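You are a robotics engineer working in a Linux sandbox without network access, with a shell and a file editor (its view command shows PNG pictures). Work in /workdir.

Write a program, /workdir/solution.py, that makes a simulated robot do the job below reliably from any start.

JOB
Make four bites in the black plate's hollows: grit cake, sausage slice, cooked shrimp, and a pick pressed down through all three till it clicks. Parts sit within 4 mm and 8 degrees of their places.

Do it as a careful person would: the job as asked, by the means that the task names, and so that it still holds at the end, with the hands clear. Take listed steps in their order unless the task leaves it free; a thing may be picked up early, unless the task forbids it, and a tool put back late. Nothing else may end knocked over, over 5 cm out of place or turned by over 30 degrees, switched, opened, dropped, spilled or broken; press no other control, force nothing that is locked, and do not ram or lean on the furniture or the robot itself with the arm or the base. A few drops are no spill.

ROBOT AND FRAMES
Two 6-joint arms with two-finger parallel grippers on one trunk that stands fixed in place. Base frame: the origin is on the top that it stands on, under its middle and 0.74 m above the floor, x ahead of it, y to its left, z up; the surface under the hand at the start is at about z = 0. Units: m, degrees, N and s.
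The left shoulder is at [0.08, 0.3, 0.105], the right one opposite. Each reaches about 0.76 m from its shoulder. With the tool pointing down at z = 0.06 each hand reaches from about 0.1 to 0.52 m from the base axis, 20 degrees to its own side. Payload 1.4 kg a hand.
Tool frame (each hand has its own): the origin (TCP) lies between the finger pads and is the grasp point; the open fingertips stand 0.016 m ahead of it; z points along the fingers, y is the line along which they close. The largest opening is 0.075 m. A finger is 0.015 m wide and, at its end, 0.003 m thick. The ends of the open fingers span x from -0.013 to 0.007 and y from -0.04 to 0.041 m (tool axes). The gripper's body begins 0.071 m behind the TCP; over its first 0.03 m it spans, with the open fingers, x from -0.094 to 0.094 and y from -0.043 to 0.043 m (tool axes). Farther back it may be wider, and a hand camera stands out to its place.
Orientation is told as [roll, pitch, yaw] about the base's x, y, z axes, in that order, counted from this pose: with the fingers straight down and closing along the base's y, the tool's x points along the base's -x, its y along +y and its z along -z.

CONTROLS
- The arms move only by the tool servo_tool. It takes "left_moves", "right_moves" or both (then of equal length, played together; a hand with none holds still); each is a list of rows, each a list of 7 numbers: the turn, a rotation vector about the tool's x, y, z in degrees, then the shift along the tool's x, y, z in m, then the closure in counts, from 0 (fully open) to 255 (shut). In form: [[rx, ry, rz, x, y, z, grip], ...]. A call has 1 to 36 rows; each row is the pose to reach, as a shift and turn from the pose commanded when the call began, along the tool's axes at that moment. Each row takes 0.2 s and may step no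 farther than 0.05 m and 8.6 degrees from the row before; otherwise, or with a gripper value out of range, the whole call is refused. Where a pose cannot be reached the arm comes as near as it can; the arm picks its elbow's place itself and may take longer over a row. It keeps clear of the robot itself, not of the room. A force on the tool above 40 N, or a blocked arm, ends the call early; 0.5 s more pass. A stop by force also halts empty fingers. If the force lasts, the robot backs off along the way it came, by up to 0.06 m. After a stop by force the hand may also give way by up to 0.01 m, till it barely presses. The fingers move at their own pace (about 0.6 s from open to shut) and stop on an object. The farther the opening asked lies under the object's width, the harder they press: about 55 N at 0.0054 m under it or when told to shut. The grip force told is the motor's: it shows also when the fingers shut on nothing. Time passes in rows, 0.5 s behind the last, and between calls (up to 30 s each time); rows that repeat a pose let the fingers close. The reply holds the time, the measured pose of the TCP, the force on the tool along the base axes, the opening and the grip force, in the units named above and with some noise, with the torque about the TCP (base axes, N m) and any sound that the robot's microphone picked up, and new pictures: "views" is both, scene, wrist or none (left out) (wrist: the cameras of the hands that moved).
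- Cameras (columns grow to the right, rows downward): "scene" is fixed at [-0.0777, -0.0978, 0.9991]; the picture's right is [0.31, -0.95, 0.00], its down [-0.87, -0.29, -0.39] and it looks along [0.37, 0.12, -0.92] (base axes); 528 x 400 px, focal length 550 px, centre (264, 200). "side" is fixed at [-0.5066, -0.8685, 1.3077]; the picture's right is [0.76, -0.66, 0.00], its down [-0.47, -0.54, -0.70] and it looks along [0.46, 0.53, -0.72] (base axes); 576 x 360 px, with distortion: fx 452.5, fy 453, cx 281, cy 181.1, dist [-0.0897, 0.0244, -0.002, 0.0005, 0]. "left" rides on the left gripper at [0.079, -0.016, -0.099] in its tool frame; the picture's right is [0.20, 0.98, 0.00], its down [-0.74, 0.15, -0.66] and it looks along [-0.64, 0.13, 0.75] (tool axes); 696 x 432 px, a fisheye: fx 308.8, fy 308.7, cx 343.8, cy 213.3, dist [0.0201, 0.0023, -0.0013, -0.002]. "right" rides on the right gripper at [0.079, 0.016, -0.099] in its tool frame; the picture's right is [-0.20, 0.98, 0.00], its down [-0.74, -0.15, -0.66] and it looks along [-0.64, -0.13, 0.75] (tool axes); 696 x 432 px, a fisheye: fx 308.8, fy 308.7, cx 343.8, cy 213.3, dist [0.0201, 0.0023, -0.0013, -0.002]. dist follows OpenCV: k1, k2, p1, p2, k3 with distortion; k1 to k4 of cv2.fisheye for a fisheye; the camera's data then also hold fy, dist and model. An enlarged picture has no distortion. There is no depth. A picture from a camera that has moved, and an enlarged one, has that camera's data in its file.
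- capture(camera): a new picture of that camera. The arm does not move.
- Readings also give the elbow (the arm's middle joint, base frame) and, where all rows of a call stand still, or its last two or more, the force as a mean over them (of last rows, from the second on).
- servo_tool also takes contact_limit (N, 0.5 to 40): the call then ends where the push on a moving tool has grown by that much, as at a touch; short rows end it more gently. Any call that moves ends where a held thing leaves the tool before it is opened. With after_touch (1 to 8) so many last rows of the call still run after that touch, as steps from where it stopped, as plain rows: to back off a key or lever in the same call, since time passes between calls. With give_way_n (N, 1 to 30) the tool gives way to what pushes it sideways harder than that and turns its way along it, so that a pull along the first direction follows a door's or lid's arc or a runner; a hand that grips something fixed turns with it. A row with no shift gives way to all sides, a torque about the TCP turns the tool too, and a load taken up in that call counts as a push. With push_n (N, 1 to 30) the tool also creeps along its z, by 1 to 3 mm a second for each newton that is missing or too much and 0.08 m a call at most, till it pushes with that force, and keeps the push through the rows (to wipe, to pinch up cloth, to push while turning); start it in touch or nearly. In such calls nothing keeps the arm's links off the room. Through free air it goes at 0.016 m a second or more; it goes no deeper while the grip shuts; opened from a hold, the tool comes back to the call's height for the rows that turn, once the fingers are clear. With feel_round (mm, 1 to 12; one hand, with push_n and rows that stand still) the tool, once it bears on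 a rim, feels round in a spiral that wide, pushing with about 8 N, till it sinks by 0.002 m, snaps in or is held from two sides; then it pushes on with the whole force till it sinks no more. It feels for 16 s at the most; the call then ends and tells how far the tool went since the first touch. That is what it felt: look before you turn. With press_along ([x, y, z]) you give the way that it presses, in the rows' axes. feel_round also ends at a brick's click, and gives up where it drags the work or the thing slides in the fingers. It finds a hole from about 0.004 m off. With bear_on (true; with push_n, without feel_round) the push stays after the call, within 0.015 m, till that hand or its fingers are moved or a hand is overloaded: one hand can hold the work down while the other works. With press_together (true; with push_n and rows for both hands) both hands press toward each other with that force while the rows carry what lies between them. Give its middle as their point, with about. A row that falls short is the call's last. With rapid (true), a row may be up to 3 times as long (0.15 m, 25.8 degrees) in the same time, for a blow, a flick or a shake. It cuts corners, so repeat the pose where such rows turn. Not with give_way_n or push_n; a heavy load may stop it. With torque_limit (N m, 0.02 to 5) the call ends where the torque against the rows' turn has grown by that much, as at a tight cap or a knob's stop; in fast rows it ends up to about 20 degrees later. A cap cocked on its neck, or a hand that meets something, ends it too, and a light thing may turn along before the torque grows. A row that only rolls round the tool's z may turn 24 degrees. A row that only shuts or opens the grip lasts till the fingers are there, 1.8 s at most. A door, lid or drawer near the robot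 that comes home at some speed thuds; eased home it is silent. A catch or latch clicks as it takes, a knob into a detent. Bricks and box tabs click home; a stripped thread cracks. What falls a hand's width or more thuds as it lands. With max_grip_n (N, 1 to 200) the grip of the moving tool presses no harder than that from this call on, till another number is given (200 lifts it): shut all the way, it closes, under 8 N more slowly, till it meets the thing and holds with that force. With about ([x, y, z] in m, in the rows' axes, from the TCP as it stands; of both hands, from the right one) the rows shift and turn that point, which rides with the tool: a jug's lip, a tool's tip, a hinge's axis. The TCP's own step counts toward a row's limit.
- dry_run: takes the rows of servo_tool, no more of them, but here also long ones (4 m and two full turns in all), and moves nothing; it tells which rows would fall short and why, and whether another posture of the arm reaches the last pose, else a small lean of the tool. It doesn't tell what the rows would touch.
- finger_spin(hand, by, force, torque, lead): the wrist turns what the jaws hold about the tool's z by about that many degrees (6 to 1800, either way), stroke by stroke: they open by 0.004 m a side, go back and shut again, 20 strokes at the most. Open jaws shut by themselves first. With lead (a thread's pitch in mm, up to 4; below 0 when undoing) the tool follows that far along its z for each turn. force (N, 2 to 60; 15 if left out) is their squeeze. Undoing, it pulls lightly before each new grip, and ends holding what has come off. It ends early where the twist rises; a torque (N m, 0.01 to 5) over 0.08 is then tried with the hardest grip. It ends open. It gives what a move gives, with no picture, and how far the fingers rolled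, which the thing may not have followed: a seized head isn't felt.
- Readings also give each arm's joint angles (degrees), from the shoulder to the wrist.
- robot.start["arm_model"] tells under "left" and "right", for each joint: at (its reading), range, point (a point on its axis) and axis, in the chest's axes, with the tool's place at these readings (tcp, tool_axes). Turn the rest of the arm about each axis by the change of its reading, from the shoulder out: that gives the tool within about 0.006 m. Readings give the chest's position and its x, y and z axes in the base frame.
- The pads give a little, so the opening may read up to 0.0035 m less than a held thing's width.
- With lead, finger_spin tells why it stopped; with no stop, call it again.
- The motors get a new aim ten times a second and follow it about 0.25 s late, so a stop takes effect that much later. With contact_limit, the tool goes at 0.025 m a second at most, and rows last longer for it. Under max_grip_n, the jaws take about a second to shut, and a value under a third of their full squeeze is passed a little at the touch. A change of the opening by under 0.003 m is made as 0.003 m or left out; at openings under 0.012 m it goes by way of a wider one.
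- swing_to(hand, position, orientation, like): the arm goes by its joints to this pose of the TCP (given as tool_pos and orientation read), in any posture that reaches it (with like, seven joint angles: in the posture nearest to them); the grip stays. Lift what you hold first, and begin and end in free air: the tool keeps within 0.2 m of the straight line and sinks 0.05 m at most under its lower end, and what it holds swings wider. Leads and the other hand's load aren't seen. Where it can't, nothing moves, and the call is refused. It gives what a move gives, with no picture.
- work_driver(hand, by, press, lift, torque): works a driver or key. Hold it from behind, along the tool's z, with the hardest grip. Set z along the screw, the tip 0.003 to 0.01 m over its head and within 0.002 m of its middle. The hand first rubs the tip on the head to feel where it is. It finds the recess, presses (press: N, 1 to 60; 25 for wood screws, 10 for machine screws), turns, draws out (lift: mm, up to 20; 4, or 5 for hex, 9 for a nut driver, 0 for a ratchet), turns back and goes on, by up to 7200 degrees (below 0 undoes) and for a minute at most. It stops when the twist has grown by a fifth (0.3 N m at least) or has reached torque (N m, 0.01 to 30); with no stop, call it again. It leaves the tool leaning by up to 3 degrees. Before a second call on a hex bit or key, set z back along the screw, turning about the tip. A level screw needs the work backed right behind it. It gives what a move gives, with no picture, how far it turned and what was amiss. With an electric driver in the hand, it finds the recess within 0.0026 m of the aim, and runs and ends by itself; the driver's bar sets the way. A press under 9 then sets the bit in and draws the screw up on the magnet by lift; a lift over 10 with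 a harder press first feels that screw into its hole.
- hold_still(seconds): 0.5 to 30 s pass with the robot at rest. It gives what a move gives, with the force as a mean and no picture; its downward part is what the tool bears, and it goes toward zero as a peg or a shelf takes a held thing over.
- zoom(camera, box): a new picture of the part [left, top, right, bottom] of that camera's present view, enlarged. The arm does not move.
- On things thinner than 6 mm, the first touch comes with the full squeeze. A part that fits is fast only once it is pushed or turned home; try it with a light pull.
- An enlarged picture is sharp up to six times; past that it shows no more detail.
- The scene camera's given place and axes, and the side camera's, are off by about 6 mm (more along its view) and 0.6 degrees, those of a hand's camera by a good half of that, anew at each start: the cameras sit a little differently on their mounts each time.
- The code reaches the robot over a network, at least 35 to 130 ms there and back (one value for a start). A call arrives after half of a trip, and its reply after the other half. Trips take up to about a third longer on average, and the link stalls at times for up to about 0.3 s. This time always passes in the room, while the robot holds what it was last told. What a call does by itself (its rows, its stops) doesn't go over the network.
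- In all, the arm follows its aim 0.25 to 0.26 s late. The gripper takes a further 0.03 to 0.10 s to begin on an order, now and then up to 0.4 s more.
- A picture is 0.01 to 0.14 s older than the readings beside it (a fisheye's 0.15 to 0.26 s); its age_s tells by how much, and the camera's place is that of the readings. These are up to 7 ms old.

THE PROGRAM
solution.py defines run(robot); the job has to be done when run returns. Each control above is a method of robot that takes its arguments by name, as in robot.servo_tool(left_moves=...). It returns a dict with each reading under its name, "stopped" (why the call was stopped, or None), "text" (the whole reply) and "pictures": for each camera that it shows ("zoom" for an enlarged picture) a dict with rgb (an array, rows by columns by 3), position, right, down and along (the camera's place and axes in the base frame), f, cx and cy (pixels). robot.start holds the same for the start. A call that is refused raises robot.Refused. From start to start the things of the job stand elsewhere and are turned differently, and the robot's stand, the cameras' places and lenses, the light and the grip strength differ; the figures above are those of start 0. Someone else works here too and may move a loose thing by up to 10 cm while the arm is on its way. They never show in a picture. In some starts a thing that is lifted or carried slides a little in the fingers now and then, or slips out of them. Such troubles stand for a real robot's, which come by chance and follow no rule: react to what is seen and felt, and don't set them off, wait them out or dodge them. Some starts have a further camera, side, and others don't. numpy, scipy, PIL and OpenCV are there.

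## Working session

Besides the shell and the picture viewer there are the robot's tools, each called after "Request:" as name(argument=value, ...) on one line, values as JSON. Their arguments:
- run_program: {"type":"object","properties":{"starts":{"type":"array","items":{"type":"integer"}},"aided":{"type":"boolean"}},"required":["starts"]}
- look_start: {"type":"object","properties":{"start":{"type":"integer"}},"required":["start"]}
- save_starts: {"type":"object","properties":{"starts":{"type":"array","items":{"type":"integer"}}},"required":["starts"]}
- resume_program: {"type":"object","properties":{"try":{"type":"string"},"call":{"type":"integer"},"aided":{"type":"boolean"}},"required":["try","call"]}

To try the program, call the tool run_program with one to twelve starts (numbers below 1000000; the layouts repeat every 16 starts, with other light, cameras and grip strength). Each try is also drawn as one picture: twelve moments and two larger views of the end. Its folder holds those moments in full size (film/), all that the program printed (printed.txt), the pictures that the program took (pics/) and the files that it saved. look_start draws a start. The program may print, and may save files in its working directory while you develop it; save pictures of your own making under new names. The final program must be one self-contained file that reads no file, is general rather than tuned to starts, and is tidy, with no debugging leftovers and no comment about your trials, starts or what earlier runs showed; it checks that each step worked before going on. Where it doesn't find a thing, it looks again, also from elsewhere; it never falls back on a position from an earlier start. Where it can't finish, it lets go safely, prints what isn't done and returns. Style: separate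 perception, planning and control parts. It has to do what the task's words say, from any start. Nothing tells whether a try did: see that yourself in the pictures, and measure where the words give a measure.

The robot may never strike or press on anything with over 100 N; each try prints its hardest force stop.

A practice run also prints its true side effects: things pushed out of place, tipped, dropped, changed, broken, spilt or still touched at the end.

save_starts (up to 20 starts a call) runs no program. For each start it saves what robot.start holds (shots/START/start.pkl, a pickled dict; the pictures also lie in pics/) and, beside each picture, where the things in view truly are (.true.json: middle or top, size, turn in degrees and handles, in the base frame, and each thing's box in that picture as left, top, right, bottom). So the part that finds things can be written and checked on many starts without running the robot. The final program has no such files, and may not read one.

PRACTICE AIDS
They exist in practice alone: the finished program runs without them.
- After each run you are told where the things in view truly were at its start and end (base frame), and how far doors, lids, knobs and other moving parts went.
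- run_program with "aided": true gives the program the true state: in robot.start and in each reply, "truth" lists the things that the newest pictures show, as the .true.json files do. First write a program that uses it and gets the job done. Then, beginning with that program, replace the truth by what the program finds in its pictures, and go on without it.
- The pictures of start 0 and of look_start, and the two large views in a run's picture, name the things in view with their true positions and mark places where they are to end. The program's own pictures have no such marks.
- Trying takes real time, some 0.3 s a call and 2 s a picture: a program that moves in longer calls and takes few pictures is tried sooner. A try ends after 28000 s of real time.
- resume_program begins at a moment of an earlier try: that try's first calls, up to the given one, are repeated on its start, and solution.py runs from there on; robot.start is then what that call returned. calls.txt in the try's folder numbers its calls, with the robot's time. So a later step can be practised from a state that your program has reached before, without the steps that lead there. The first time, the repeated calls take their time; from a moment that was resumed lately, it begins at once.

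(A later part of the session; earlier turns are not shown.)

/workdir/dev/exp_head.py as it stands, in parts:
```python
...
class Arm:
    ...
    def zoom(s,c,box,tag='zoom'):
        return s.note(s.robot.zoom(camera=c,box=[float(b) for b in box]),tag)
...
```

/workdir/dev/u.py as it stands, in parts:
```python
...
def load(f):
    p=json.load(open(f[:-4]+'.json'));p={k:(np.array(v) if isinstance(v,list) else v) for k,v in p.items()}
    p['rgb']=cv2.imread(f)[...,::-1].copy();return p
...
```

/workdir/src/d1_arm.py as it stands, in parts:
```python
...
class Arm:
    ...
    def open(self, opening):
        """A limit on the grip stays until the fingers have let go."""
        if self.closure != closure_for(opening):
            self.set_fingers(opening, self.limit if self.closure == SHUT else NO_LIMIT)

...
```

```bash
cd /workdir && for s in 11 27 43 26 31 36; do echo == $s; grep -E -B3 -A3 "SETBACK|NOWAY" runs/064_start$s/trace.txt | grep -v "aim-read" | cut -c1-170 | head -60; done
```

```text
== 11
== 27
334 500   measure saus [0.136 -0.397 -0.001] d [-0.1 1.0 -0.8 0.0] sup 0.82 cand 0.89 vs true [0.1 0.7 -0.6] tilt 0
334 500 LEFT LOOSE sausage slice 3 [144.9 -159.7 -0.6] 
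335 500   BARRED right 2 of 3 [-60 -1 124 77 5 -13] 0.057
335 500 NOWAY the right arm would meet the robot's body
335 500 MOVE sausage slice right [0.136 -0.397 -0.001] -> 3 cost 2.5 lean -7
337 506 SETBACK the right arm stopped: out of reach
338 507   take aim [-0.6 -0.8 -0.1 -0.1 0.1 -0.1]
344 514   measure saus [0.136 -0.398 -0.000] d [-2.5 -3.2 -0.2 0.0] sup 0.89 cand 0.99 vs true [1.4 0.8 -0.2] tilt 0
345 514   measure pick [0.387 -0.417 0.005] d [0.0 -0.3 -0.0 0.0] sup 0.88 cand 0.99 vs true [-7.0 93.9 -0.0] tilt 3
--
358 524   measure saus [0.136 -0.397 -0.000] d [-0.0 0.6 -0.3 0.0] sup 0.86 cand 0.89 vs true [0.8 0.8 -0.5] tilt 0
358 524 LEFT LOOSE sausage slice 3 [145.6 -159.7 -0.5] 
359 524   BARRED right 0 of 3 [-56 -12 129 74 3 -17] 0.057
359 524 NOWAY the right arm would meet the robot's body
359 524 MOVE sausage slice right [0.136 -0.397 -0.000] -> 3 cost 3.9 lean 20
362 532   measure saus [0.136 -0.397 -0.001] d [-0.6 -0.1 -0.4 0.0] sup 0.84 cand 0.89 vs true [0.9 0.2 -0.9] tilt 0
362 532 LEFT LOOSE sausage slice 3 [145.8 -160.3 -0.9] 
363 532   BARRED right 0 of 3 [-7 -11 133 75 -13 42] 0.057
363 532 NOWAY the right arm would meet the robot's body
363 532 MOVE sausage slice right [0.136 -0.397 -0.001] -> 3 cost 4.3 lean 0
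366 536   measure saus [0.137 -0.398 -0.001] d [1.5 -0.4 0.1 -0.0] sup 0.87 cand 0.89 vs true [1.3 1.7 -0.8] tilt 0
366 536 LEFT LOOSE sausage slice 3 [146.1 -158.7 -0.8] 
367 536   BARRED right 0 of 3 [-31 -25 135 72 0 38] 0.057
367 536 NOWAY the right arm would meet the robot's body
367 536 MOVE sausage slice right [0.137 -0.398 -0.001] -> 3 cost 4.7 lean 28
370 542   measure saus [0.136 -0.397 -0.001] d [-1.0 0.8 -0.5 0.0] sup 0.86 cand 0.89 vs true [0.5 0.7 -1.3] tilt 0
370 542 LEFT LOOSE sausage slice 3 [145.4 -159.7 -1.0] 
371 542   BARRED right 1 of 3 [-68 7 120 80 8 -14] 0.057
371 542 NOWAY the right arm would meet the robot's body
371 542 MOVE sausage slice right [0.136 -0.397 -0.001] -> 3 cost 5.9 lean 35
374 550   measure saus [0.136 -0.397 -0.001] d [-0.5 -0.3 0.3 -0.0] sup 0.82 cand 0.89 vs true [0.9 0.2 -0.7] tilt 0
374 550 LEFT LOOSE sausage slice 3 [145.8 -160.2 -0.7] 
375 550   BARRED right 0 of 3 [10 1 134 76 -21 36] 0.057
375 550 NOWAY the right arm would meet the robot's body
375 550 MOVE sausage slice right [0.136 -0.397 -0.001] -> 3 cost 7.0 lean 28
378 558   measure saus [0.136 -0.397 -0.001] d [0.6 0.6 -0.6 0.0] sup 0.84 cand 0.89 vs true [0.3 0.8 -1.3] tilt 0
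378 558 LEFT LOOSE sausage slice 3 [145.2 -159.6 -1.0] 
--
496 732   shut 0.0417 0.1 N asked 0.0421 
498 734   shut 0.0394 3.1 N asked 0.0393 
501 736   held shri d(tool) [-0.1 -0.1 -0.0 -0.4 -0.2 1.6] sup 0.74 tilt 0.3 grip 2.8 vs true [-1.4 -4.2 2.1] tilt 0 yaw -0
501 736 NOWAY the shrimp cannot be left as it is held
504 738   held shri d(tool) [0.1 -0.1 -0.1 -0.1 -0.1 0.1] sup 0.75 tilt 0.6 grip 2.8 vs true [-2.0 -2.2 1.2] tilt 0 yaw -1
506 743   settle [-0.5 -0.2 1.0 -0.2 -0.0 0.2] calls 2
509 749   settle [0.0 0.0 1.2 -0.0 -0.2 -0.1] calls 3
== 43
416 626 PLACED shrimp 2 [-0.3 0.6 37.0] -0.3
416 626 MOVE shrimp right [0.467 -0.029 0.004] -> 3 cost 0.3 lean -15
420 632   measure shri [0.467 -0.012 0.004] d [-0.3 17.1 -0.1 11.3] sup 0.13 cand 0.89 vs true [24.4 -1.9 0.3] tilt 0 yaw 13
420 632 SETBACK a shrimp is no longer where it was
426 640   measure pick [0.295 -0.412 0.005] d [-0.0 0.7 0.0 0.0] sup 0.91 cand 0.94 vs true [1.0 2.0 0.0] tilt 3
427 640   measure pick [0.341 -0.410 0.005] d [-0.3 0.7 0.0 0.0] sup 0.91 cand 0.93 vs true [1.4 2.2 0.0] tilt 3
428 640   measure pick [0.387 -0.409 0.005] d [-0.6 0.7 0.0 0.0] sup 0.91 cand 0.90 vs true [-1.1 48.4 0.0] tilt 3
== 26
277 405   slide [0.6 -0.3 0.4 0.3 0.2 -0.1]
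278 406   slide [-0.3 -0.8 -0.3 -0.2 0.3 -0.3]
278 406   before press [-0.3 -0.8 4.7 -0.2 0.3 -0.3]
286 418 SETBACK the left arm stopped: out of reach
286 418   get clear holding pick opening 0.0126 tool [0.313 0.222 0.080]
287 419   take aim [2.7 -2.3 4.7 -0.8 -1.3 -0.0]
290 421   held pick d(tool) [8.6 0.6 -9.0 -0.3 10.7 0.2] sup 0.91 tilt 8.3 grip 31.9 vs true [-2.3 -4.5 2.5] tilt 13
--
345 493   plate d [0.1 0.2 -1.0 -0.0 0.0 0.1] sup 0.78
345 493   measure shri [0.312 0.222 0.036] d [-2.3 1.9 -0.0 -1.8] sup 0.85 cand 0.00 vs true [-1.0 -0.5 -0.0] tilt 0 yaw -0
345 493 LEFT LOOSE shrimp 0 [-2.0 -2.5 37.0] -1.4
345 493 NOWAY the shrimp of bite 1 has moved
348 497   held pick d(tool) [-0.6 -0.1 0.3 0.1 -0.4 -0.1] sup 0.91 tilt 0.5 grip 31.8 vs true [1.2 -1.8 2.1] tilt 1
353 508   settle [0.1 0.1 -0.5 0.1 0.1 -0.2] calls 5
358 517   settle [0.3 -0.1 0.0 0.2 -0.0 0.3] calls 5
--
387 554   plate d [0.4 -0.4 -0.2 -0.0 -0.0 -0.1] sup 0.85
387 554   measure saus [0.314 0.222 0.027] d [-3.9 2.1 -0.0 -0.0] sup 0.88 cand 0.00 vs true [0.4 0.2 -0.0] tilt 0
387 554 LEFT LOOSE sausage slice 0 [-2.6 -1.9 27.0] 
387 554 NOWAY the sausage slice of bite 1 has moved
390 556   held shri d(tool) [0.0 0.0 -0.2 -0.1 -0.1 0.1] sup 0.68 tilt 0.3 grip 3.6 vs true [-0.5 -1.0 0.4] tilt 1 yaw -0
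391 559   settle [-0.1 -0.4 -0.7 -0.2 -0.1 0.0] calls 1
392 561   settle [0.2 -0.2 0.4 -0.1 -0.2 0.0] calls 1
--
444 626   plate d [0.1 0.3 0.1 0.0 0.0 -0.0] sup 0.91
444 626   measure grit [0.314 0.222 0.006] d [-2.9 2.2 0.1 0.0] sup 0.88 cand 0.00 vs true [-0.4 0.5 0.1] tilt 0
444 626 LEFT LOOSE grit cake 0 [-2.4 -1.6 7.1] 
444 626 NOWAY the grit cake of bite 1 has moved
447 633   held saus d(tool) [0.0 -0.2 -0.2 0.0 -0.0 0.0] sup 0.83 tilt 0.2 grip 2.8 vs true [-1.1 0.4 0.2] tilt 0
449 637   settle [0.1 0.0 1.4 -0.1 -0.4 -0.1] calls 2
450 639   settle [-0.6 0.7 -0.2 0.1 0.1 -0.2] calls 1
--
612 878 NOWAY the pick did not go home
615 882   held pick d(tool) [0.5 0.1 -0.3 -0.1 0.7 0.1] sup 0.91 tilt 1.0 grip 32.3 vs true [1.3 1.0 2.0] tilt 1
615 882   plate d [0.5 -1.3 -0.1 0.0 0.0 -0.1] sup 0.79
615 882   measure shri [0.315 0.219 0.036] d [0.7 0.1 0.0 -0.4] sup 0.87 cand 0.00 vs true [-0.6 -0.0 0.0] tilt 0 yaw 1
--
918 1316 NOWAY the pick did not go home
921 1320   held pick d(tool) [0.5 0.0 -0.3 -0.0 0.6 0.0] sup 0.91 tilt 1.2 grip 32.0 vs true [0.6 0.8 0.7] tilt 0
921 1320   plate d [0.7 -0.7 -0.1 -0.0 -0.0 0.1] sup 0.79
921 1320   measure shri [0.312 0.142 0.037] d [-0.4 0.3 0.0 0.4] sup 0.87 cand 0.00 vs true [-1.6 -1.0 0.0] tilt 0 yaw 0
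== 31
272 356   measure saus [-0.036 0.324 -0.001] d [-0.9 0.6 -0.4 0.0] sup 0.85 cand 0.92 vs true [-1.4 1.2 -0.5] tilt 0
272 356 LEFT LOOSE sausage slice 0 [-148.5 -206.3 -0.5] 
273 356   BARRED left 2 of 3 [-165 -12 132 78 -11 26] 0.056
273 356 NOWAY the left arm would meet the robot's body
273 356 MOVE sausage slice left [0.555 0.402 -0.000] -> 0 cost 2.1 lean 20
277 371   measure saus [0.556 0.404 -0.001] d [0.7 2.0 -0.7 0.0] sup 0.82 cand 0.91 vs true [0.6 1.8 -0.5] tilt 0
277 371 LEFT LOOSE sausage slice 0 [-156.3 390.6 -0.5] 
--
444 626 MOVE sausage slice left [-0.036 0.324 -0.001] -> 1 cost 4.1 lean 28
452 646   measure saus [-0.036 0.323 -0.001] d [0.1 -1.2 -0.2 0.0] sup 0.85 cand 0.92 vs true [-0.0 1.0 -0.7] tilt 0
452 646 LEFT LOOSE sausage slice 1 [-225.2 -206.6 -0.7] 
454 648 SETBACK the left arm stopped: out of reach
455 649   take aim [0.1 -0.3 -0.1 0.0 -0.1 0.1]
456 649   BARRED left 0 of 4 [-156 -6 126 86 -14 25] 0.056
463 664   measure pick [0.361 -0.168 0.005] d [0.0 -0.2 0.0 -0.0] sup 0.91 cand 1.00 vs true [2.0 -1.4 0.0] tilt 3
== 36
207 266   measure grit [0.616 0.100 -0.002] d [-0.8 -1.2 -1.5 -0.0] sup 0.89 cand 0.91 vs true [-3.0 -2.0 -1.2] tilt 0
207 266 LEFT LOOSE grit cake 2 [-307.0 306.7 -0.7] 
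209 268   settle [-1.1 -1.5 -5.8 -0.1 0.5 -0.0] calls 1
209 268 SETBACK the fingers did not get round a grit cake
215 278   measure saus [0.265 -0.569 -0.000] d [0.1 -2.2 -0.0 -0.0] sup 0.88 cand 1.00 vs true [0.1 2.7 -0.0] tilt 0
216 278   measure saus [0.626 -0.476 -0.000] d [2.7 -2.3 -0.0 -0.0] sup 0.87 cand 0.98 vs true [-1.2 4.2 -0.0] tilt 0
217 278   measure pick [0.420 -0.508 0.005] d [-0.8 0.4 0.0 0.0] sup 0.91 cand 0.98 vs true [-0.1 4.4 0.0] tilt 3
--
278 358   measure saus [0.346 0.059 0.000] d [1.7 -0.0 -0.1 -0.0] sup 0.83 cand 0.82 vs true [-1.5 -2.5 0.8] tilt 0
278 358 LEFT LOOSE sausage slice 0 [-103.2 36.7 0.8] 
280 361   settle [0.3 -0.7 -6.1 -0.8 0.3 -0.1] calls 1
280 361 SETBACK the fingers did not get round a sausage slice
286 370   measure saus [0.265 -0.569 -0.000] d [0.1 -2.2 -0.0 -0.0] sup 0.88 cand 1.00 vs true [0.1 2.7 -0.0] tilt 0
287 370   measure pick [0.420 -0.508 0.005] d [-0.8 0.4 0.0 0.0] sup 0.91 cand 0.98 vs true [-0.1 4.4 0.0] tilt 3
288 370   measure saus [0.626 -0.476 -0.000] d [2.7 -2.3 -0.0 -0.0] sup 0.87 cand 0.98 vs true [-1.2 4.1 -0.0] tilt 0
--
372 476   shut 0.0397 1.8 N asked 0.0403 
375 478   held shri d(tool) [0.1 -0.9 0.8 -0.1 0.3 -0.7] sup 0.73 tilt 0.9 grip 1.3 vs true [-0.7 -0.2 0.1] tilt 1 yaw 0
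378 485   held shri d(tool) [0.6 0.1 -0.8 0.0 -0.2 0.1] sup 0.75 tilt 0.6 grip 0.9 vs true [-0.8 -1.4 0.7] tilt 1 yaw -0
378 485 SETBACK the shrimp has left the fingers
385 496   measure saus [0.265 -0.569 -0.000] d [0.1 -2.2 -0.0 0.0] sup 0.87 cand 1.00 vs true [0.1 2.6 -0.0] tilt 0
386 496   measure pick [0.420 -0.508 0.005] d [-0.8 0.5 0.0 0.0] sup 0.91 cand 0.98 vs true [-0.1 4.4 0.0] tilt 3
387 496   measure saus [0.626 -0.476 -0.000] d [2.7 -2.3 -0.0 -0.0] sup 0.87 cand 0.98 vs true [-1.2 4.1 -0.0] tilt 0
--
517 626 MOVE shrimp left [0.302 -0.042 0.037] -> 0 cost 0.5 lean -15
522 646   plate d [-0.2 -0.4 1.0 -0.0 0.0 -0.0] sup 0.93
522 646   measure shri [0.314 -0.025 0.038] d [12.3 17.4 0.0 8.0] sup 0.39 cand 0.55 vs true [-52.1 -159.9 33.0] tilt 0 yaw -7
522 646 SETBACK a shrimp is no longer where it was
529 657   measure saus [0.265 -0.569 -0.000] d [0.1 -2.2 -0.0 -0.0] sup 0.87 cand 0.99 vs true [0.1 2.6 -0.0] tilt 0
530 657   measure saus [0.626 -0.476 -0.000] d [2.6 -2.3 -0.0 -0.0] sup 0.87 cand 0.98 vs true [-1.1 4.1 -0.0] tilt 0
531 657   measure pick [0.420 -0.508 0.005] d [-0.8 0.4 0.0 0.0] sup 0.91 cand 0.98 vs true [-0.1 4.4 0.0] tilt 3
--
660 781 MOVE shrimp right [0.288 -0.218 0.026] -> 0 cost 1.9 lean -7
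667 798   plate d [0.5 -0.7 -0.9 0.0 0.0 -0.1] sup 0.92
667 798   measure shri [0.304 -0.205 0.025] d [15.2 13.4 -0.0 -1.7] sup 0.24 cand 0.47 vs true [-26.4 -156.6 22.1] tilt 0 yaw 127
667 798 SETBACK a shrimp is no longer where it was
673 805   measure saus [0.265 -0.569 -0.000] d [0.1 -2.2 -0.1 -0.0] sup 0.88 cand 0.99 vs true [0.1 2.7 -0.1] tilt 0
674 805   measure saus [0.626 -0.476 -0.000] d [2.7 -2.3 -0.0 -0.0] sup 0.87 cand 0.98 vs true [-1.2 4.1 -0.0] tilt 0
675 805   measure pick [0.420 -0.508 0.005] d [-0.8 0.4 0.0 0.0] sup 0.91 cand 0.98 vs true [-0.1 4.4 0.0] tilt 3
```

```bash
cd /workdir && awk '$1>=205 && $1<=350' runs/064_start26/trace.txt | grep -v "measure pick" | cut -c1-190 | head -120; sed -n '275,290p' runs/064_start26/calls.txt | cut -c1-200
```

```text
207 302   held saus d(tool) [-0.2 -0.2 -0.4 0.0 0.0 -0.0] sup 0.91 tilt 0.5 grip 2.5 vs true [2.4 -2.8 2.4] tilt 1
210 306   held saus d(tool) [0.0 -0.0 -0.1 -0.0 -0.0 0.0] sup 0.80 tilt 0.5 grip 2.4 vs true [-0.8 -1.9 2.0] tilt 1
210 306   plate d [0.3 -0.3 0.4 0.0 -0.0 0.2] sup 0.83
210 306   measure grit [0.317 0.220 0.007] d [0.1 0.1 -0.1 0.0] sup 0.82 cand 0.00 vs true [-0.3 0.4 -0.1] tilt 0
215 316   settle [-0.4 -0.4 -0.3 -0.2 0.1 -0.3] calls 5
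217 320   settle [-0.2 -0.0 0.1 -0.1 -0.2 -0.1] calls 2
222 324   plate d [-0.3 -0.3 -0.0 -0.0 -0.0 -0.1] sup 0.87
222 324   measure saus [0.317 0.220 0.027] d [1.2 0.4 -0.0 0.0] sup 0.83 cand 0.00 vs true [-0.5 -0.1 -0.0] tilt 0
222 324 PLACED sausage slice 0 [-0.6 1.8 27.0] 
222 324 MOVE shrimp left [0.459 0.085 0.004] -> 0 cost 1.5 lean 0
226 332   measure shri [0.456 0.084 0.006] d [-3.1 -1.8 1.8 -0.2] sup 0.85 cand 0.92 vs true [2.4 -3.8 1.9] tilt 0 yaw 0
226 332 LEFT LOOSE shrimp 0 [133.4 142.3 5.1] -254.5
228 334   settle [0.1 1.0 -1.1 0.4 0.1 0.1] calls 1
230 338   settle [0.7 -0.3 0.6 0.1 0.1 0.1] calls 2
232 341   shut 0.0425 0.1 N asked 0.0421 
234 343   shut 0.0398 1.5 N asked 0.0401 
237 347   shut 0.0418 0.1 N asked 0.0418 
239 349   shut 0.0394 3.0 N asked 0.0394 stop
240 350   take aim [0.3 0.6 0.1 0.0 0.1 0.1]
243 352   held shri d(tool) [0.4 1.2 -0.1 -0.0 0.0 -0.7] sup 0.72 tilt 0.5 grip 3.0 vs true [1.9 -4.5 2.5] tilt 0 yaw -0
246 357   held shri d(tool) [0.4 0.0 -0.4 0.2 0.0 -0.2] sup 0.73 tilt 0.2 grip 2.8 vs true [0.2 -0.6 0.9] tilt 0 yaw -1
246 357   plate d [0.4 -0.6 -0.1 -0.0 -0.0 0.0] sup 0.86
246 357   measure saus [0.318 0.219 0.027] d [0.4 -0.1 -0.0 -0.0] sup 0.88 cand 0.00 vs true [-0.4 0.2 -0.0] tilt 0
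247 360   settle [0.2 -0.4 -0.4 -0.2 -0.2 0.2] calls 1
251 368   settle [0.1 -0.2 0.1 0.2 -0.0 -0.3] calls 4
256 372   plate d [-0.5 0.7 0.3 0.0 -0.0 -0.1] sup 0.89
256 372   measure shri [0.315 0.220 0.037] d [-0.3 0.1 0.1 0.4] sup 0.84 cand 0.00 vs true [-1.1 -0.3 0.1] tilt 0 yaw -1
256 372 PLACED shrimp 0 [-0.1 -0.2 37.0] 0.4
256 372 MOVE pick left [0.363 -0.174 0.005] -> 0 cost 0.5 lean -35
260 379 LEFT LOOSE pick 0 [393.9 47.6 6.1] 
262 381   settle [0.4 1.0 -1.1 0.2 0.1 -0.0] calls 1
263 383   settle [0.3 -0.3 0.1 -0.1 -0.2 0.1] calls 1
265 386   shut 0.0126 31.3 N asked 0.0000 
268 388   held pick d(tool) [1.1 0.0 -1.4 -0.6 1.8 0.4] sup 0.91 tilt 1.9 grip 31.9 vs true [-2.6 -18.8 5.1] tilt 4
271 393   held pick d(tool) [0.3 -0.1 -0.1 -0.0 0.5 0.0] sup 0.91 tilt 0.2 grip 31.5 vs true [-0.6 -3.1 1.4] tilt 1
271 393   plate d [-0.9 -0.2 -0.4 -0.0 0.0 -0.1] sup 0.82
271 393   measure shri [0.315 0.220 0.037] d [0.1 0.1 0.1 -0.0] sup 0.74 cand 0.00 vs true [-1.1 -0.1 0.1] tilt 0 yaw -1
274 399   settle [0.5 -0.3 0.1 -0.2 -0.0 -0.1] calls 3
275 401   settle [-0.1 -0.6 -1.1 0.1 -0.2 -0.1] calls 1
276 403   settle [-0.5 0.5 -1.2 0.1 0.0 0.1] calls 1
277 405   slide [0.6 -0.3 0.4 0.3 0.2 -0.1]
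278 406   slide [-0.3 -0.8 -0.3 -0.2 0.3 -0.3]
278 406   before press [-0.3 -0.8 4.7 -0.2 0.3 -0.3]
286 418 SETBACK the left arm stopped: out of reach
286 418   get clear holding pick opening 0.0126 tool [0.313 0.222 0.080]
287 419   take aim [2.7 -2.3 4.7 -0.8 -1.3 -0.0]
290 421   held pick d(tool) [8.6 0.6 -9.0 -0.3 10.7 0.2] sup 0.91 tilt 8.3 grip 31.9 vs true [-2.3 -4.5 2.5] tilt 13
293 425   held pick d(tool) [2.6 -0.4 -2.9 0.3 3.5 -0.3] sup 0.91 tilt 3.6 grip 31.7 vs true [-3.0 -3.5 1.3] tilt 5
296 432   settle [-0.3 -0.4 -0.7 0.1 -0.1 -0.2] calls 3
303 445   settle [0.9 -0.3 0.7 -0.1 -0.1 0.1] calls 7
303 445      angles [-56 30 70 34 2 2]
303 445      aim-read [-0.32 0.88 -0.85 0.67 0.49 -0.48] goal-read [0.16 0.21 -0.42 0.38 -0.14 -0.00] way [-1 1 -1 1 1 -1] F [-4.1 6.2 -1.7]
303 445      aim-read [-0.46 0.91 -0.93 0.61 0.67 -0.42] goal-read [-0.03 0.22 -0.48 0.33 0.02 0.05] way [-1 1 -1 1 1 -1] F [-1.5 4.7 -1.2]
303 445      aim-read [-0.61 0.95 -0.93 0.83 0.88 -0.38] goal-read [-0.16 0.24 -0.45 0.59 0.24 0.08] way [-1 1 -1 1 1 -1] F [-2.9 5.7 -2.0]
303 445      aim-read [-0.45 0.76 -0.50 0.13 0.50 -0.66] goal-read [0.04 0.04 -0.03 -0.13 -0.14 -0.21] way [-1 1 -1 1 1 -1] F [-3.9 6.3 -1.6]
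303 445      aim-read [-0.49 1.18 -1.07 0.84 0.74 -0.70] goal-read [-0.01 0.43 -0.57 0.62 0.10 -0.22] way [-1 1 -1 1 1 -1] F [-3.2 6.0 -1.4]
303 445      aim-read [-0.47 0.75 -0.44 0.33 0.53 -0.41] goal-read [-0.01 -0.07 0.04 0.10 -0.12 0.10] way [-1 1 -1 1 1 -1] F [-3.0 4.7 -1.6]
303 445      aim-read [-0.43 0.82 -0.56 0.21 0.67 -0.44] goal-read [0.05 0.02 -0.10 -0.04 0.04 0.06] way [-1 1 -1 1 1 -1] F [-2.2 4.6 -1.5]
304 447   settle [-1.3 -0.5 -0.0 0.2 0.1 -0.3] calls 1
305 449   slide [0.8 0.0 0.6 -0.0 -0.0 0.1]
306 450   slide [-0.0 0.9 1.8 -0.1 -0.1 0.1]
316 463   measure saus [0.183 -0.039 -0.000] d [0.3 -0.4 -0.1 0.0] sup 0.84 cand 1.00 vs true [-0.2 -0.5 -0.1] tilt 0
317 463   measure saus [0.139 -0.171 -0.000] d [-0.4 0.0 -0.1 0.0] sup 0.86 cand 1.00 vs true [-0.8 0.0 -0.1] tilt 0
318 463   measure saus [0.374 0.442 -0.000] d [0.9 2.4 -0.2 0.0] sup 0.92 cand 1.00 vs true [-0.2 0.7 -0.2] tilt 0
322 463   measure shri [0.448 0.163 0.004] d [3.0 -0.3 -0.0 5.7] sup 0.88 cand 0.77 vs true [-1.3 0.2 -0.0] tilt 0 yaw -0
323 463   measure shri [0.470 0.008 0.004] d [-0.4 0.6 0.2 4.1] sup 0.89 cand 0.72 vs true [0.9 0.0 0.2] tilt 0 yaw -0
324 463   measure shri [0.437 0.240 0.004] d [0.6 -0.3 0.1 0.5] sup 0.91 cand 0.69 vs true [-0.8 0.9 0.1] tilt 0 yaw 0
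325 463   measure shri [0.312 0.222 0.037] d [-2.6 2.2 0.0 -1.8] sup 0.89 cand 0.00 vs true [-1.3 -0.8 0.0] tilt 0 yaw -0
326 463   measure grit [0.314 0.141 0.007] d [0.1 0.1 -0.0 0.0] sup 0.87 cand 0.00 vs true [-0.7 0.3 -0.0] tilt 0
327 463   measure grit [0.312 0.064 0.007] d [0.0 0.2 -0.0 -0.0] sup 0.90 cand 0.00 vs true [-0.8 0.2 -0.0] tilt 0
328 463   measure grit [0.310 -0.012 0.007] d [0.6 0.1 -0.0 0.0] sup 0.88 cand 0.00 vs true [-0.1 0.3 -0.0] tilt 0
328 463 survey plate [0.313 0.103 -0.000] -90.9 card [0.545 0.090 0.000] [0, 3, 3, 4] spots 12
328 463   TILTED bamboo pick [0.360 -0.176 0.044] foot/top [0.004 0.084] tilt 8
328 463   bites [3, 1, 1, 1] strays []
328 463 MOVE pick right [0.365 -0.178 0.005] -> 0 cost 0.5 lean -35
333 477 LEFT LOOSE pick 0 [397.4 54.1 5.5] 
336 482   settle [0.3 -0.5 -0.2 0.1 -0.0 -0.0] calls 2
337 484   settle [0.1 -0.1 -0.3 0.1 0.1 0.0] calls 1
339 487   shut 0.0129 31.7 N asked 0.0000 
342 489   held pick d(tool) [3.3 1.1 -3.6 -0.9 4.1 0.6] sup 0.74 tilt 4.4 grip 32.5 vs true [0.6 -4.9 2.8] tilt 5
345 493   held pick d(tool) [-0.0 -0.4 0.4 0.3 -0.0 -0.3] sup 0.91 tilt 0.6 grip 31.6 vs true [1.1 -0.1 0.6] tilt 1
345 493   plate d [0.1 0.2 -1.0 -0.0 0.0 0.1] sup 0.78
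345 493   measure shri [0.312 0.222 0.036] d [-2.3 1.9 -0.0 -1.8] sup 0.85 cand 0.00 vs true [-1.0 -0.5 -0.0] tilt 0 yaw -0
345 493 LEFT LOOSE shrimp 0 [-2.0 -2.5 37.0] -1.4
345 493 NOWAY the shrimp of bite 1 has moved
348 497   held pick d(tool) [-0.6 -0.1 0.3 0.1 -0.4 -0.1] sup 0.91 tilt 0.5 grip 31.8 vs true [1.2 -1.8 2.1] tilt 1
275 401.2 s servo_tool
276 403.2 s servo_tool
277 404.8 s servo_tool
278 405.9 s servo_tool
279 407.5 s servo_tool
280 409.1 s servo_tool
281 410.6 s servo_tool
282 412.2 s servo_tool
283 413.8 s servo_tool
284 415.3 s servo_tool
285 416.9 s servo_tool
286 418.1 s servo_tool
287 418.9 s swing_to
288 418.9 s dry_run
289 421.3 s servo_tool
290 421.4 s zoom
```

```bash
cd /workdir && awk '($1>=590 && $1<=650) || ($1>=895)' runs/064_start26/trace.txt | grep -vE "measure pick|aim-read" | cut -c1-190 | head -90; echo; grep -hE " press " runs/06[04]*/trace.txt | grep -v before | awk '{print $4,$NF}' | sort | uniq -c
```

```text
591 847 LEFT LOOSE pick 0 [374.2 142.4 5.6] 
593 849   settle [1.1 0.0 -0.4 -0.5 -0.1 0.1] calls 1
595 853   settle [-0.4 0.7 0.5 -0.0 0.0 -0.0] calls 2
597 856   shut 0.0126 32.0 N asked 0.0000 
600 859   held pick d(tool) [1.8 0.2 -1.4 0.0 2.1 -0.0] sup 0.90 tilt 2.5 grip 32.2 vs true [0.9 -3.1 1.3] tilt 4
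603 863   held pick d(tool) [0.5 -0.1 -0.4 0.0 0.8 -0.0] sup 0.91 tilt 0.3 grip 32.2 vs true [0.3 -1.0 0.2] tilt 1
603 863   plate d [-1.8 0.0 -0.6 0.0 0.0 -0.0] sup 0.82
603 863   measure shri [0.313 0.220 0.036] d [0.1 -0.1 -0.0 0.6] sup 0.83 cand 0.00 vs true [-0.4 -0.7 -0.0] tilt 0 yaw 1
610 877   settle [-0.4 -2.2 -3.7 -0.5 0.3 -0.2] calls 7
610 877      angles [61 50 20 71 19 25]
612 878 NOWAY the pick did not go home
615 882   held pick d(tool) [0.5 0.1 -0.3 -0.1 0.7 0.1] sup 0.91 tilt 1.0 grip 32.3 vs true [1.3 1.0 2.0] tilt 1
615 882   plate d [0.5 -1.3 -0.1 0.0 0.0 -0.1] sup 0.79
615 882   measure shri [0.315 0.219 0.036] d [0.7 0.1 0.0 -0.4] sup 0.87 cand 0.00 vs true [-0.6 -0.0 0.0] tilt 0 yaw 1
618 888   settle [-0.5 0.2 -0.6 -0.1 0.2 0.2] calls 3
619 890   settle [0.5 0.1 -1.1 -0.4 0.1 0.2] calls 1
620 892   settle [-0.2 -0.3 -0.9 -0.4 -0.1 -0.2] calls 1
621 894   slide [0.3 -0.1 0.7 -0.1 -0.1 0.0]
622 895   slide [0.4 0.2 2.0 -0.2 -0.1 -0.0]
622 895   before press [0.4 0.2 7.0 -0.2 -0.1 -0.0]
626 901   press True [2.4 -1.7 -0.2 0.2 -0.6 -0.3] calls 4
626 901 PLACED pick 0 [-1.7 -1.6 11.0] 
630 906 MOVE sausage slice right [0.139 -0.171 -0.000] -> 3 cost 0.2 lean -7
634 912   measure saus [0.138 -0.171 -0.000] d [-0.1 0.3 -0.0 0.0] sup 0.91 cand 0.86 vs true [-1.6 1.5 0.6] tilt 0
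634 912 LEFT LOOSE sausage slice 3 [158.4 -168.7 0.6] 
636 915   settle [0.7 -0.7 0.5 0.4 -0.1 0.1] calls 1
640 923   settle [0.0 0.6 0.2 0.1 -0.1 -0.1] calls 4
642 925   shut 0.0428 0.1 N asked 0.0433 
644 927   shut 0.0401 1.8 N asked 0.0404 
647 929   held saus d(tool) [-0.1 0.3 -0.2 -0.0 0.0 -0.0] sup 0.91 tilt 0.4 grip 1.7 vs true [-1.8 1.3 1.2] tilt 0
650 933   held saus d(tool) [0.1 0.2 -0.1 0.0 -0.0 -0.0] sup 0.91 tilt 0.3 grip 1.4 vs true [-1.2 0.6 0.4] tilt 0
650 933   plate d [0.8 0.6 0.5 -0.0 0.0 0.1] sup 0.82
650 933   measure grit [0.310 -0.012 0.007] d [0.2 0.7 0.0 0.0] sup 0.81 cand 0.00 vs true [-0.7 -0.2 0.0] tilt 0
897 1285 LEFT LOOSE pick 1 [316.4 59.4 5.3] 
900 1290   settle [-1.1 0.5 0.2 -0.1 0.2 0.1] calls 2
901 1292   settle [0.2 0.2 0.4 -0.0 -0.1 0.0] calls 1
903 1294   shut 0.0129 31.9 N asked 0.0000 
906 1297   held pick d(tool) [6.1 -0.1 -3.4 -0.2 6.1 0.1] sup 0.86 tilt 6.4 grip 31.9 vs true [1.1 -3.5 0.3] tilt 8
909 1300   held pick d(tool) [1.4 0.1 -0.9 -0.0 1.7 0.0] sup 0.91 tilt 1.5 grip 32.2 vs true [0.0 -1.1 -0.5] tilt 1
909 1300   plate d [-0.7 -0.2 -0.5 0.0 0.0 0.1] sup 0.77
909 1300   measure shri [0.312 0.142 0.037] d [0.3 -0.1 0.1 -0.3] sup 0.84 cand 0.00 vs true [-1.2 -0.4 0.1] tilt 0 yaw -0
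916 1315   settle [0.4 -2.8 -2.7 -0.4 0.3 -0.0] calls 7
916 1315      angles [67 38 40 76 -26 -45]
918 1316 NOWAY the pick did not go home
921 1320   held pick d(tool) [0.5 0.0 -0.3 -0.0 0.6 0.0] sup 0.91 tilt 1.2 grip 32.0 vs true [0.6 0.8 0.7] tilt 0
921 1320   plate d [0.7 -0.7 -0.1 -0.0 -0.0 0.1] sup 0.79
921 1320   measure shri [0.312 0.142 0.037] d [-0.4 0.3 0.0 0.4] sup 0.87 cand 0.00 vs true [-1.6 -1.0 0.0] tilt 0 yaw 0
928 1334   settle [0.5 -0.1 0.4 0.1 0.1 -0.2] calls 7
928 1334      angles [57 26 61 54 15 20]
931 1340   settle [-0.1 -0.4 -0.8 -0.2 0.2 -0.2] calls 3
932 1342   settle [1.2 -0.3 1.3 0.3 -0.1 0.1] calls 1
933 1344   slide [1.6 0.6 2.8 0.4 -0.0 -0.0]
934 1345   slide [1.2 -0.1 2.3 -0.0 -0.1 0.0]
934 1345   before press [1.2 -0.1 7.3 -0.0 -0.1 0.0]
939 1352   press True [3.3 -0.2 0.6 1.1 -0.4 -0.2] calls 5
939 1352 PLACED pick 1 [0.5 -0.2 11.0] 
952 1365 survey plate [0.313 0.103 -0.000] -90.9 card [0.545 0.090 0.000] [0, 0, 0, 0] spots 12
952 1365   bites [4, 4, 4, 4] strays []

     61 True 3
     21 True 4
      6 True 5
```

```bash
cd /workdir && cat > dev/peek.py <<'E'
import numpy as np
def run(robot):
    s=robot.start
    print({k:s[k] for k in s if k.startswith(('left_','right_','clock','heard')) and 'elbow' not in k})
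    r=robot.hold_still(seconds=0.5);print({k:r[k] for k in r if 'force' in k})
    for cam in('left','scene','side'):
        try: r=robot.capture(camera=cam)
        except robot.Refused: continue
        for t in r.get('truth') or []:
            if abs(t['centre'][0]-0.313)<0.03 and abs(t['centre'][1]-0.22)<0.03: print(cam,{k:t[k] for k in t if k not in('box','handles','size')})
    robot.zoom(camera='left',box=[194,4,494,304])
E
cp dev/peek.py solution.py; grep -h "before press" runs/064*/trace.txt | awk '{print $7}' | sort -n | tr '\n' ' '
```

```text
1.9 1.9 3.1 3.1 3.4 3.8 3.9 3.9 4.0 4.1 4.3 4.5 4.7 4.8 4.8 4.9 4.9 5.0 5.1 5.1 5.2 5.3 5.4 5.5 5.5 5.6 5.6 5.7 5.9 6.0 6.1 6.1 6.2 6.2 6.3 6.4 6.4 6.5 6.7 6.7 6.8 7.0 7.0 7.0 7.3 7.3 
```

Request:
resume_program(try="runs/064_start26", call=282, aided=true)

```text
start 26: the program ran to its end; ended at 414 s after 5 calls; force stops 0; side effects: bite pick0 is still touched; picture: runs/065_start26/film.png
truly, at the start (base frame, m): long stoneware plate middle [0.312, 0.102, 0.006], turned -91.0 degrees; grit cake middle [0.12, 0.061, 0.01], turned -157.0 degrees; sausage slice middle [0.499, 0.37, 0.005], turned 165.0 degrees; cooked shrimp middle [0.435, 0.238, 0.011], turned -72.0 degrees; grit cake middle [0.608, 0.382, 0.01], turned -63.0 degrees; sausage slice middle [0.373, 0.441, 0.005], turned 173.0 degrees; cooked shrimp middle [0.448, 0.161, 0.011], turned 18.0 degrees; grit cake middle [0.207, 0.198, 0.01], turned -53.0 degrees; sausage slice middle [0.137, -0.172, 0.005], turned 26.0 degrees; cooked shrimp middle [0.458, 0.085, 0.011], turned 133.0 degrees; grit cake middle [0.305, 0.363, 0.01], turned -21.0 degrees; sausage slice middle [0.182, -0.04, 0.005], turned 154.0 degrees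; cooked shrimp middle [0.469, 0.008, 0.011], turned -152.0 degrees; bamboo pick middle [0.36, -0.175, 0.044], turned -79.0 degrees; bamboo pick middle [0.405, -0.166, 0.044], turned -79.0 degrees; bamboo pick middle [0.45, -0.157, 0.044], turned -79.0 degrees
truly, at the end (base frame, m): long stoneware plate middle [0.312, 0.102, 0.006], turned -91.0 degrees; grit cake middle [0.313, 0.14, 0.017], turned -138.0 degrees; sausage slice middle [0.316, 0.219, 0.032], turned 148.0 degrees; cooked shrimp middle [0.435, 0.238, 0.011], turned -72.0 degrees; grit cake middle [0.309, -0.013, 0.017], turned -67.0 degrees; sausage slice middle [0.373, 0.441, 0.005], turned 173.0 degrees; cooked shrimp middle [0.447, 0.161, 0.011], turned 18.0 degrees; grit cake middle [0.311, 0.063, 0.017], turned -70.0 degrees; sausage slice middle [0.137, -0.172, 0.005], turned 26.0 degrees; cooked shrimp middle [0.314, 0.218, 0.044], turned 28.0 degrees; grit cake middle [0.314, 0.219, 0.017], turned -42.0 degrees; sausage slice middle [0.182, -0.04, 0.005], turned 154.0 degrees; cooked shrimp middle [0.469, 0.008, 0.011], turned -152.0 degrees; bamboo pick middle [0.319, 0.218, 0.05], turned -34.0 degrees; bamboo pick middle [0.405, -0.166, 0.044], turned -79.0 degrees; bamboo pick middle [0.45, -0.157, 0.044], turned -79.0 degrees
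{'clock': 412.2, 'left_tool_pos': [0.3161, 0.2278, 0.0715], 'left_orientation': [0.8, -33.3, -16.6], 'left_ft_force': [2.3, 0.0, 9.9], 'left_mean force': [2.48, -0.87, 9.94], 'left_wrist_torque': [0.01, -0.05, -0.02], 'left_opening': 0.0126, 'left_grasp_force': 32.0, 'left_joint angles': [16.1, -21.2, 0.0, 137.4, 30.5, 90.5, -0.3], 'right_tool_pos': [0.0076, -0.5814, 0.2276], 'right_orientation': [-0.7, -40.8, -99.9], 'right_ft_force': [0.2, -0.5, 0.1], 'right_mean force': [-0.05, 0.1, 0.22], 'right_wrist_torque': [0.03, -0.01, 0.02], 'right_opening': 0.0639, 'right_grasp_force': 0.0, 'right_joint angles': [-100.2, -20.9, 0.0, 104.6, 55.5, 90.5, -0.3]}
{'left_ft_force': [0.9, -1.0, 9.5], 'left_mean force': [2.11, -0.47, 9.95], 'left_grasp_force': 32.4, 'right_ft_force': [0.1, 0.3, 0.6], 'right_mean force': [-0.03, -0.18, 0.05], 'right_grasp_force': 0.0}
left {'name': 'sausage slice', 'centre': [0.316, 0.219, 0.032], 'yaw': 148.0, 'tilt': 0, 'foot_top_z': [0.027, 0.037]}
left {'name': 'cooked shrimp', 'centre': [0.314, 0.218, 0.044], 'yaw': 28.0, 'tilt': 0, 'foot_top_z': [0.037, 0.051]}
left {'name': 'grit cake', 'centre': [0.314, 0.219, 0.017], 'yaw': -42.0, 'tilt': 0, 'foot_top_z': [0.007, 0.027]}
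left {'name': 'bamboo pick', 'centre': [0.319, 0.218, 0.05], 'yaw': -34.0, 'tilt': 9, 'foot_top_z': [0.01, 0.089]}
scene {'name': 'sausage slice', 'centre': [0.316, 0.219, 0.032], 'yaw': 148.0, 'tilt': 0, 'foot_top_z': [0.027, 0.037]}
scene {'name': 'cooked shrimp', 'centre': [0.314, 0.218, 0.044], 'yaw': 28.0, 'tilt': 0, 'foot_top_z': [0.037, 0.051]}
scene {'name': 'grit cake', 'centre': [0.314, 0.219, 0.017], 'yaw': -42.0, 'tilt': 0, 'foot_top_z': [0.007, 0.027]}
scene {'name': 'bamboo pick', 'centre': [0.319, 0.218, 0.05], 'yaw': -34.0, 'tilt': 9, 'foot_top_z': [0.01, 0.089]}
side {'name': 'sausage slice', 'centre': [0.316, 0.219, 0.032], 'yaw': 148.0, 'tilt': 0, 'foot_top_z': [0.027, 0.037]}
side {'name': 'cooked shrimp', 'centre': [0.314, 0.218, 0.044], 'yaw': 28.0, 'tilt': 0, 'foot_top_z': [0.037, 0.051]}
side {'name': 'grit cake', 'centre': [0.314, 0.219, 0.017], 'yaw': -42.0, 'tilt': 0, 'foot_top_z': [0.007, 0.027]}
side {'name': 'bamboo pick', 'centre': [0.319, 0.218, 0.05], 'yaw': -34.0, 'tilt': 9, 'foot_top_z': [0.01, 0.089]}
```

```bash
cd /workdir && cat src/b4_calibrate.py src/b5_measure.py && sed -n 1,133p src/b1_view.py | grep -n "class \|def " && python - <<'E'
import pickle
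L=pickle.load(open('runs/064_start26/log.pkl','rb'))
s=L[0]['start'];print({k:(str(v)[:80]) for k,v in s.items()})
print([ (l['tag'],l['n']) for l in L if 260<l['n']<295])
E
grep calib runs/064_start26/trace.txt
```

```text
# What is usual for an arm's errors and how far they stray: joint offsets, its foot's shift and tilt, its camera's turn.
USUAL_ERRORS = np.r_[np.array([0, 0.1, 0.4, 0, 0, 0]) * DEG, 0, 0, -0.001, 0, -DEG, 0, np.zeros(3)]
ERROR_SPREAD = np.r_[np.array([0.4, 0.35, 0.35, 2.5, 1.5, 3]) * DEG, 0.012, 0.003, 0.002, 0.15 * DEG, 0.35 * DEG, 1e-4,
                     np.full(3, 0.3 * DEG)]

Snapshot = namedtuple("Snapshot", "picture angles opening")


def hand_view(snapshot, kinematics, mount):
    """A hand camera's picture from where it truly was taken, less the fingers."""
    tool = kinematics.tool(snapshot.angles)
    return View(snapshot.picture, tool @ mount, on_hand=True).without(fingers(snapshot.opening).solid(tool), 4)


def find_mount(snapshots, mount):
    """The camera's pose in the tool's frame, from the open fingers as they stand out in all the pictures."""
    brightest = np.percentile([snapshot.picture["rgb"] for snapshot in snapshots], 85, axis=0)
    view, shape = View({**snapshots[0].picture, "rgb": brightest}, mount, on_hand=True), fingers(snapshots[0].opening)
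    starts = [search(view, shape, frame(depth * mount[:3, 2]), 0.012)[0] for depth in np.linspace(-0.018, 0.018, 7)]
    fit = best_fit(refine(view, shape, start, spread(0.006, 0.006, 0.3, 0.3), (20, 12, 8, 6, 4, 3, 3), np.eye(4)) for start in starts)
    return inverse(fit.pose) @ mount, fit.support


def calibrate(snapshots, kinematics, mount, plate, leeway):
    """Sets the arm's errors so that all its views agree on the plate, which lies within leeway of the given pose.

    Returns the camera's mount, the plate's pose and each view's misfit.
    """
    angles = np.array([snapshot.angles for snapshot in snapshots])
    usual, spreads = np.r_[USUAL_ERRORS, 0, 0, 0], np.r_[ERROR_SPREAD, leeway, leeway, leeway / 0.2]

    def model(errors):
        kinematics.set_errors(errors[:6], errors[6:12])
        return nudged(np.eye(4), np.r_[0, 0, 0, errors[12:15]]) @ mount, nudged(plate, np.r_[errors[15:17], 0, 0, 0, errors[17]])

    def misfits(errors):
        camera, pose = model(errors)
        return np.einsum("nij,nj->ni", weights, difference(kinematics.tool(angles) @ camera @ sightings, pose))

    errors = usual
    for slack in (6, 2, 1):
        camera, pose = model(errors)
        views = [hand_view(snapshot, kinematics, camera) for snapshot in snapshots]
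        if slack > 2:
            fits = [refine(view, PLATE_OUTLINE, search(view, PLATE_OUTLINE, pose, 0.05, np.arange(-6, 7, 3) * DEG)[0],
                           spread(0.02, 0.02, 3, 3), (40, 30, 20, 12, 8), pose) for view in views]
        else:
            fits = [refine(view, PLATE_SHAPE, pose, spread(0.004, 0.004, 1, 1), (8 * slack, 8, 5, 3, 3)) for view in views]
        sightings = np.array([inverse(view.pose) @ fit.pose for view, fit in zip(views, fits)])
        scatter = slack ** 2 * spread(0.0004, 0.0004, 0.12, 0.1)
        weights = np.array([np.linalg.cholesky(np.linalg.inv(fit.covariance + scatter)).T for fit in fits])
        errors = least_squares(lambda errors: np.r_[misfits(errors).ravel(), (errors - usual) / spreads], errors,
                               x_scale=spreads, loss="soft_l1", f_scale=2).x
    misfit = np.linalg.norm(misfits(errors), axis=1)
    return *model(errors), np.where([fit.support > 0.5 for fit in fits], misfit, np.inf)


SURE, VERY_SURE = 0.5, 0.75  # the share of its edges that must be met for a thing that is expected, and for a new one


def trial_turns(kind, most=24):
    return np.arange(-most, most + 1, 8) * DEG if kind is SHRIMP else (0.0,)


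def measure_part(view, part, reach, height_doubt=0.001, most_turn=24):
    """A part that stands within reach of where it is expected. Its score is the share of its edges that were met."""
    shape = SHRIMP_ON_SLICE if part.kind is SHRIMP and origin(part.pose)[2] > 0.03 else SHAPES[part.kind]
    pose = search(view, shape, part.pose, reach, trial_turns(part.kind, most_turn))[0]
    fit = refine(view, shape, pose, spread(0.01, height_doubt, 0.1, 20 if part.kind is SHRIMP else 0.01))
    return Part(part.kind, fit.pose, fit.support)


def measure_held(view, part, tool, opening):
    """A part in the fingers, which may have slid and turned between the pads."""
    shape, across, upward = HELD_SHAPES[part.kind], tool[:3, 1], part.pose[:3, 2]
    if part.kind is SHRIMP:
        shape = shape.squashed(across @ part.pose[:3, :3], np.clip(opening / SHRIMP_WIDTH, 0.8, 1))
    axes = np.column_stack([np.cross(across, upward), across, upward])
    lever = apply(tool, PAD_POINT) - origin(part.pose)
    turns = np.array({SHRIMP: (0.5, 1, 6), PICK: (1.5, 4, 0.01)}.get(part.kind, (0.01,) * 3)) * DEG
    freedom = np.block([[axes, np.cross(lever, axes.T).T], [0 * axes, axes]]) * [0.0007, 0.0007, 0.002, *turns]
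    if part.kind is PICK:
        starts, reaches = shifted(part.pose, np.outer([0, -0.004, -0.008], upward)), (24, 16, 10, 6, 4, 3, 3)
    else:
        starts, reaches = [part.pose, search(view, shape, part.pose, 0.01, trial_turns(part.kind))[0]], (10, 6, 4, 3, 3)
    fit = best_fit(refine(view, shape, start, freedom @ freedom.T, reaches, part.pose) for start in starts)
    return Part(part.kind, fit.pose, fit.support)


def measure_plate(view, plate):
    """The plate in a hand's view, near where it is expected."""
    pose = search(view, PLATE_SHAPE, plate, 0.012)[0]
    return refine(view, PLATE_SHAPE, pose, spread(0.004, 0.0015, 0.1, 1))


def solids(parts):
    return [piece for part in parts for piece in HELD_SHAPES[part.kind].solid(part.pose)]


def is_among(part, others):
    return any(apart(part.pose, other.pose) < 0.02 for other in others)
5:def camera_pose(picture):
10:def blur(image, sigma):
14:def ramp(values, low, high):
18:def sample(image, pixels, outside=np.nan):
25:class View:
28:    def __init__(self, picture, pose=None, on_hand=False):
42:    def without(self, pieces, margin=3):
49:    def project(self, points):
57:    def shows(self, point):
60:    def scale(self, point):
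64:    def covering(self, pieces, margin=0):
73:def hues(rgb):
79:class TopView:
85:    def __init__(self, view, height, table=None):
97:    def place(self, cells):
101:    def cells(cls, points):
104:    def bare(self):
109:    def response(self, image, reach, inside, outside, yaw=0.0, shrink=1):
118:    def disc_response(self, image, inside, outside):
120:        def band(low, high):
124:    def peaks(self, scores, least, spacing, yaws=(0.0,)):
{'stopped': 'None', 'text': 'clock: 0.0\nleft_tool_pos: [0.397, 0.2946, 0.1221]\nleft_orientation: [-0.7, 0.7, ', 'clock': '0.0', 'left_tool_pos': '[0.397, 0.2946, 0.1221]', 'left_orientation': '[-0.7, 0.7, 0.2]', 'left_ft_force': '[0.6, 0.4, -0.1]', 'left_wrist_torque': '[-0.02, 0.02, -0.03]', 'left_opening': '0.0751', 'left_grasp_force': '0.0', 'left_joint angles': '[0.5, 25.2, 0.0, 74.5, 81.0, 89.3, 0.7]', 'left_elbow': '[0.1921, 0.2989, 0.344]', 'right_tool_pos': '[0.399, -0.2953, 0.1204]', 'right_orientation': '[0.7, 1.1, 1.1]', 'right_ft_force': '[0.2, 0.7, -0.5]', 'right_wrist_torque': '[-0.04, -0.02, 0.0]', 'right_opening': '0.0751', 'right_grasp_force': '0.1', 'right_joint angles': '[0.5, 26.0, 0.0, 73.7, 81.3, 89.3, -0.6]', 'right_elbow': '[0.196, -0.2989, 0.3421]', 'chest position': '[0.0, -0.0, 0.1048]', 'chest axes': '[[1.0, 0.0, 0.0], [0.0, 1.0, 0.0], [0.0, 0.0, 1.0]]', 'truth': "[{'name': 'long stoneware plate', 'centre': [0.312, 0.102, 0.006], 'size': [0.32", 'arm_model': "{'left': {'at': [0.51, 25.16, 0.0, 74.49, 81.0, 89.34, 0.69], 'range': [[-148.0,"}
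[('held', 268), ('held', 271), ('plate', 271), ('part', 271), ('held', 290), ('held', 293)]
47 58 calib [0.8 0.8 2.1 1.2 1.8 2.3 0.7] plate d [-4.2 -3.0 0.0 0.0 0.0 -0.7] off [-0.0 -0.1 0.5 2.3 -2.3 -4.0]
73 100 calib [1.8 1.5 2.4 0.9 1.1 0.6 1.1] plate d [9.4 -4.2 0.0 0.0 0.0 -0.2] off [-0.0 0.1 -0.2 -5.1 -1.7 -0.1]
```

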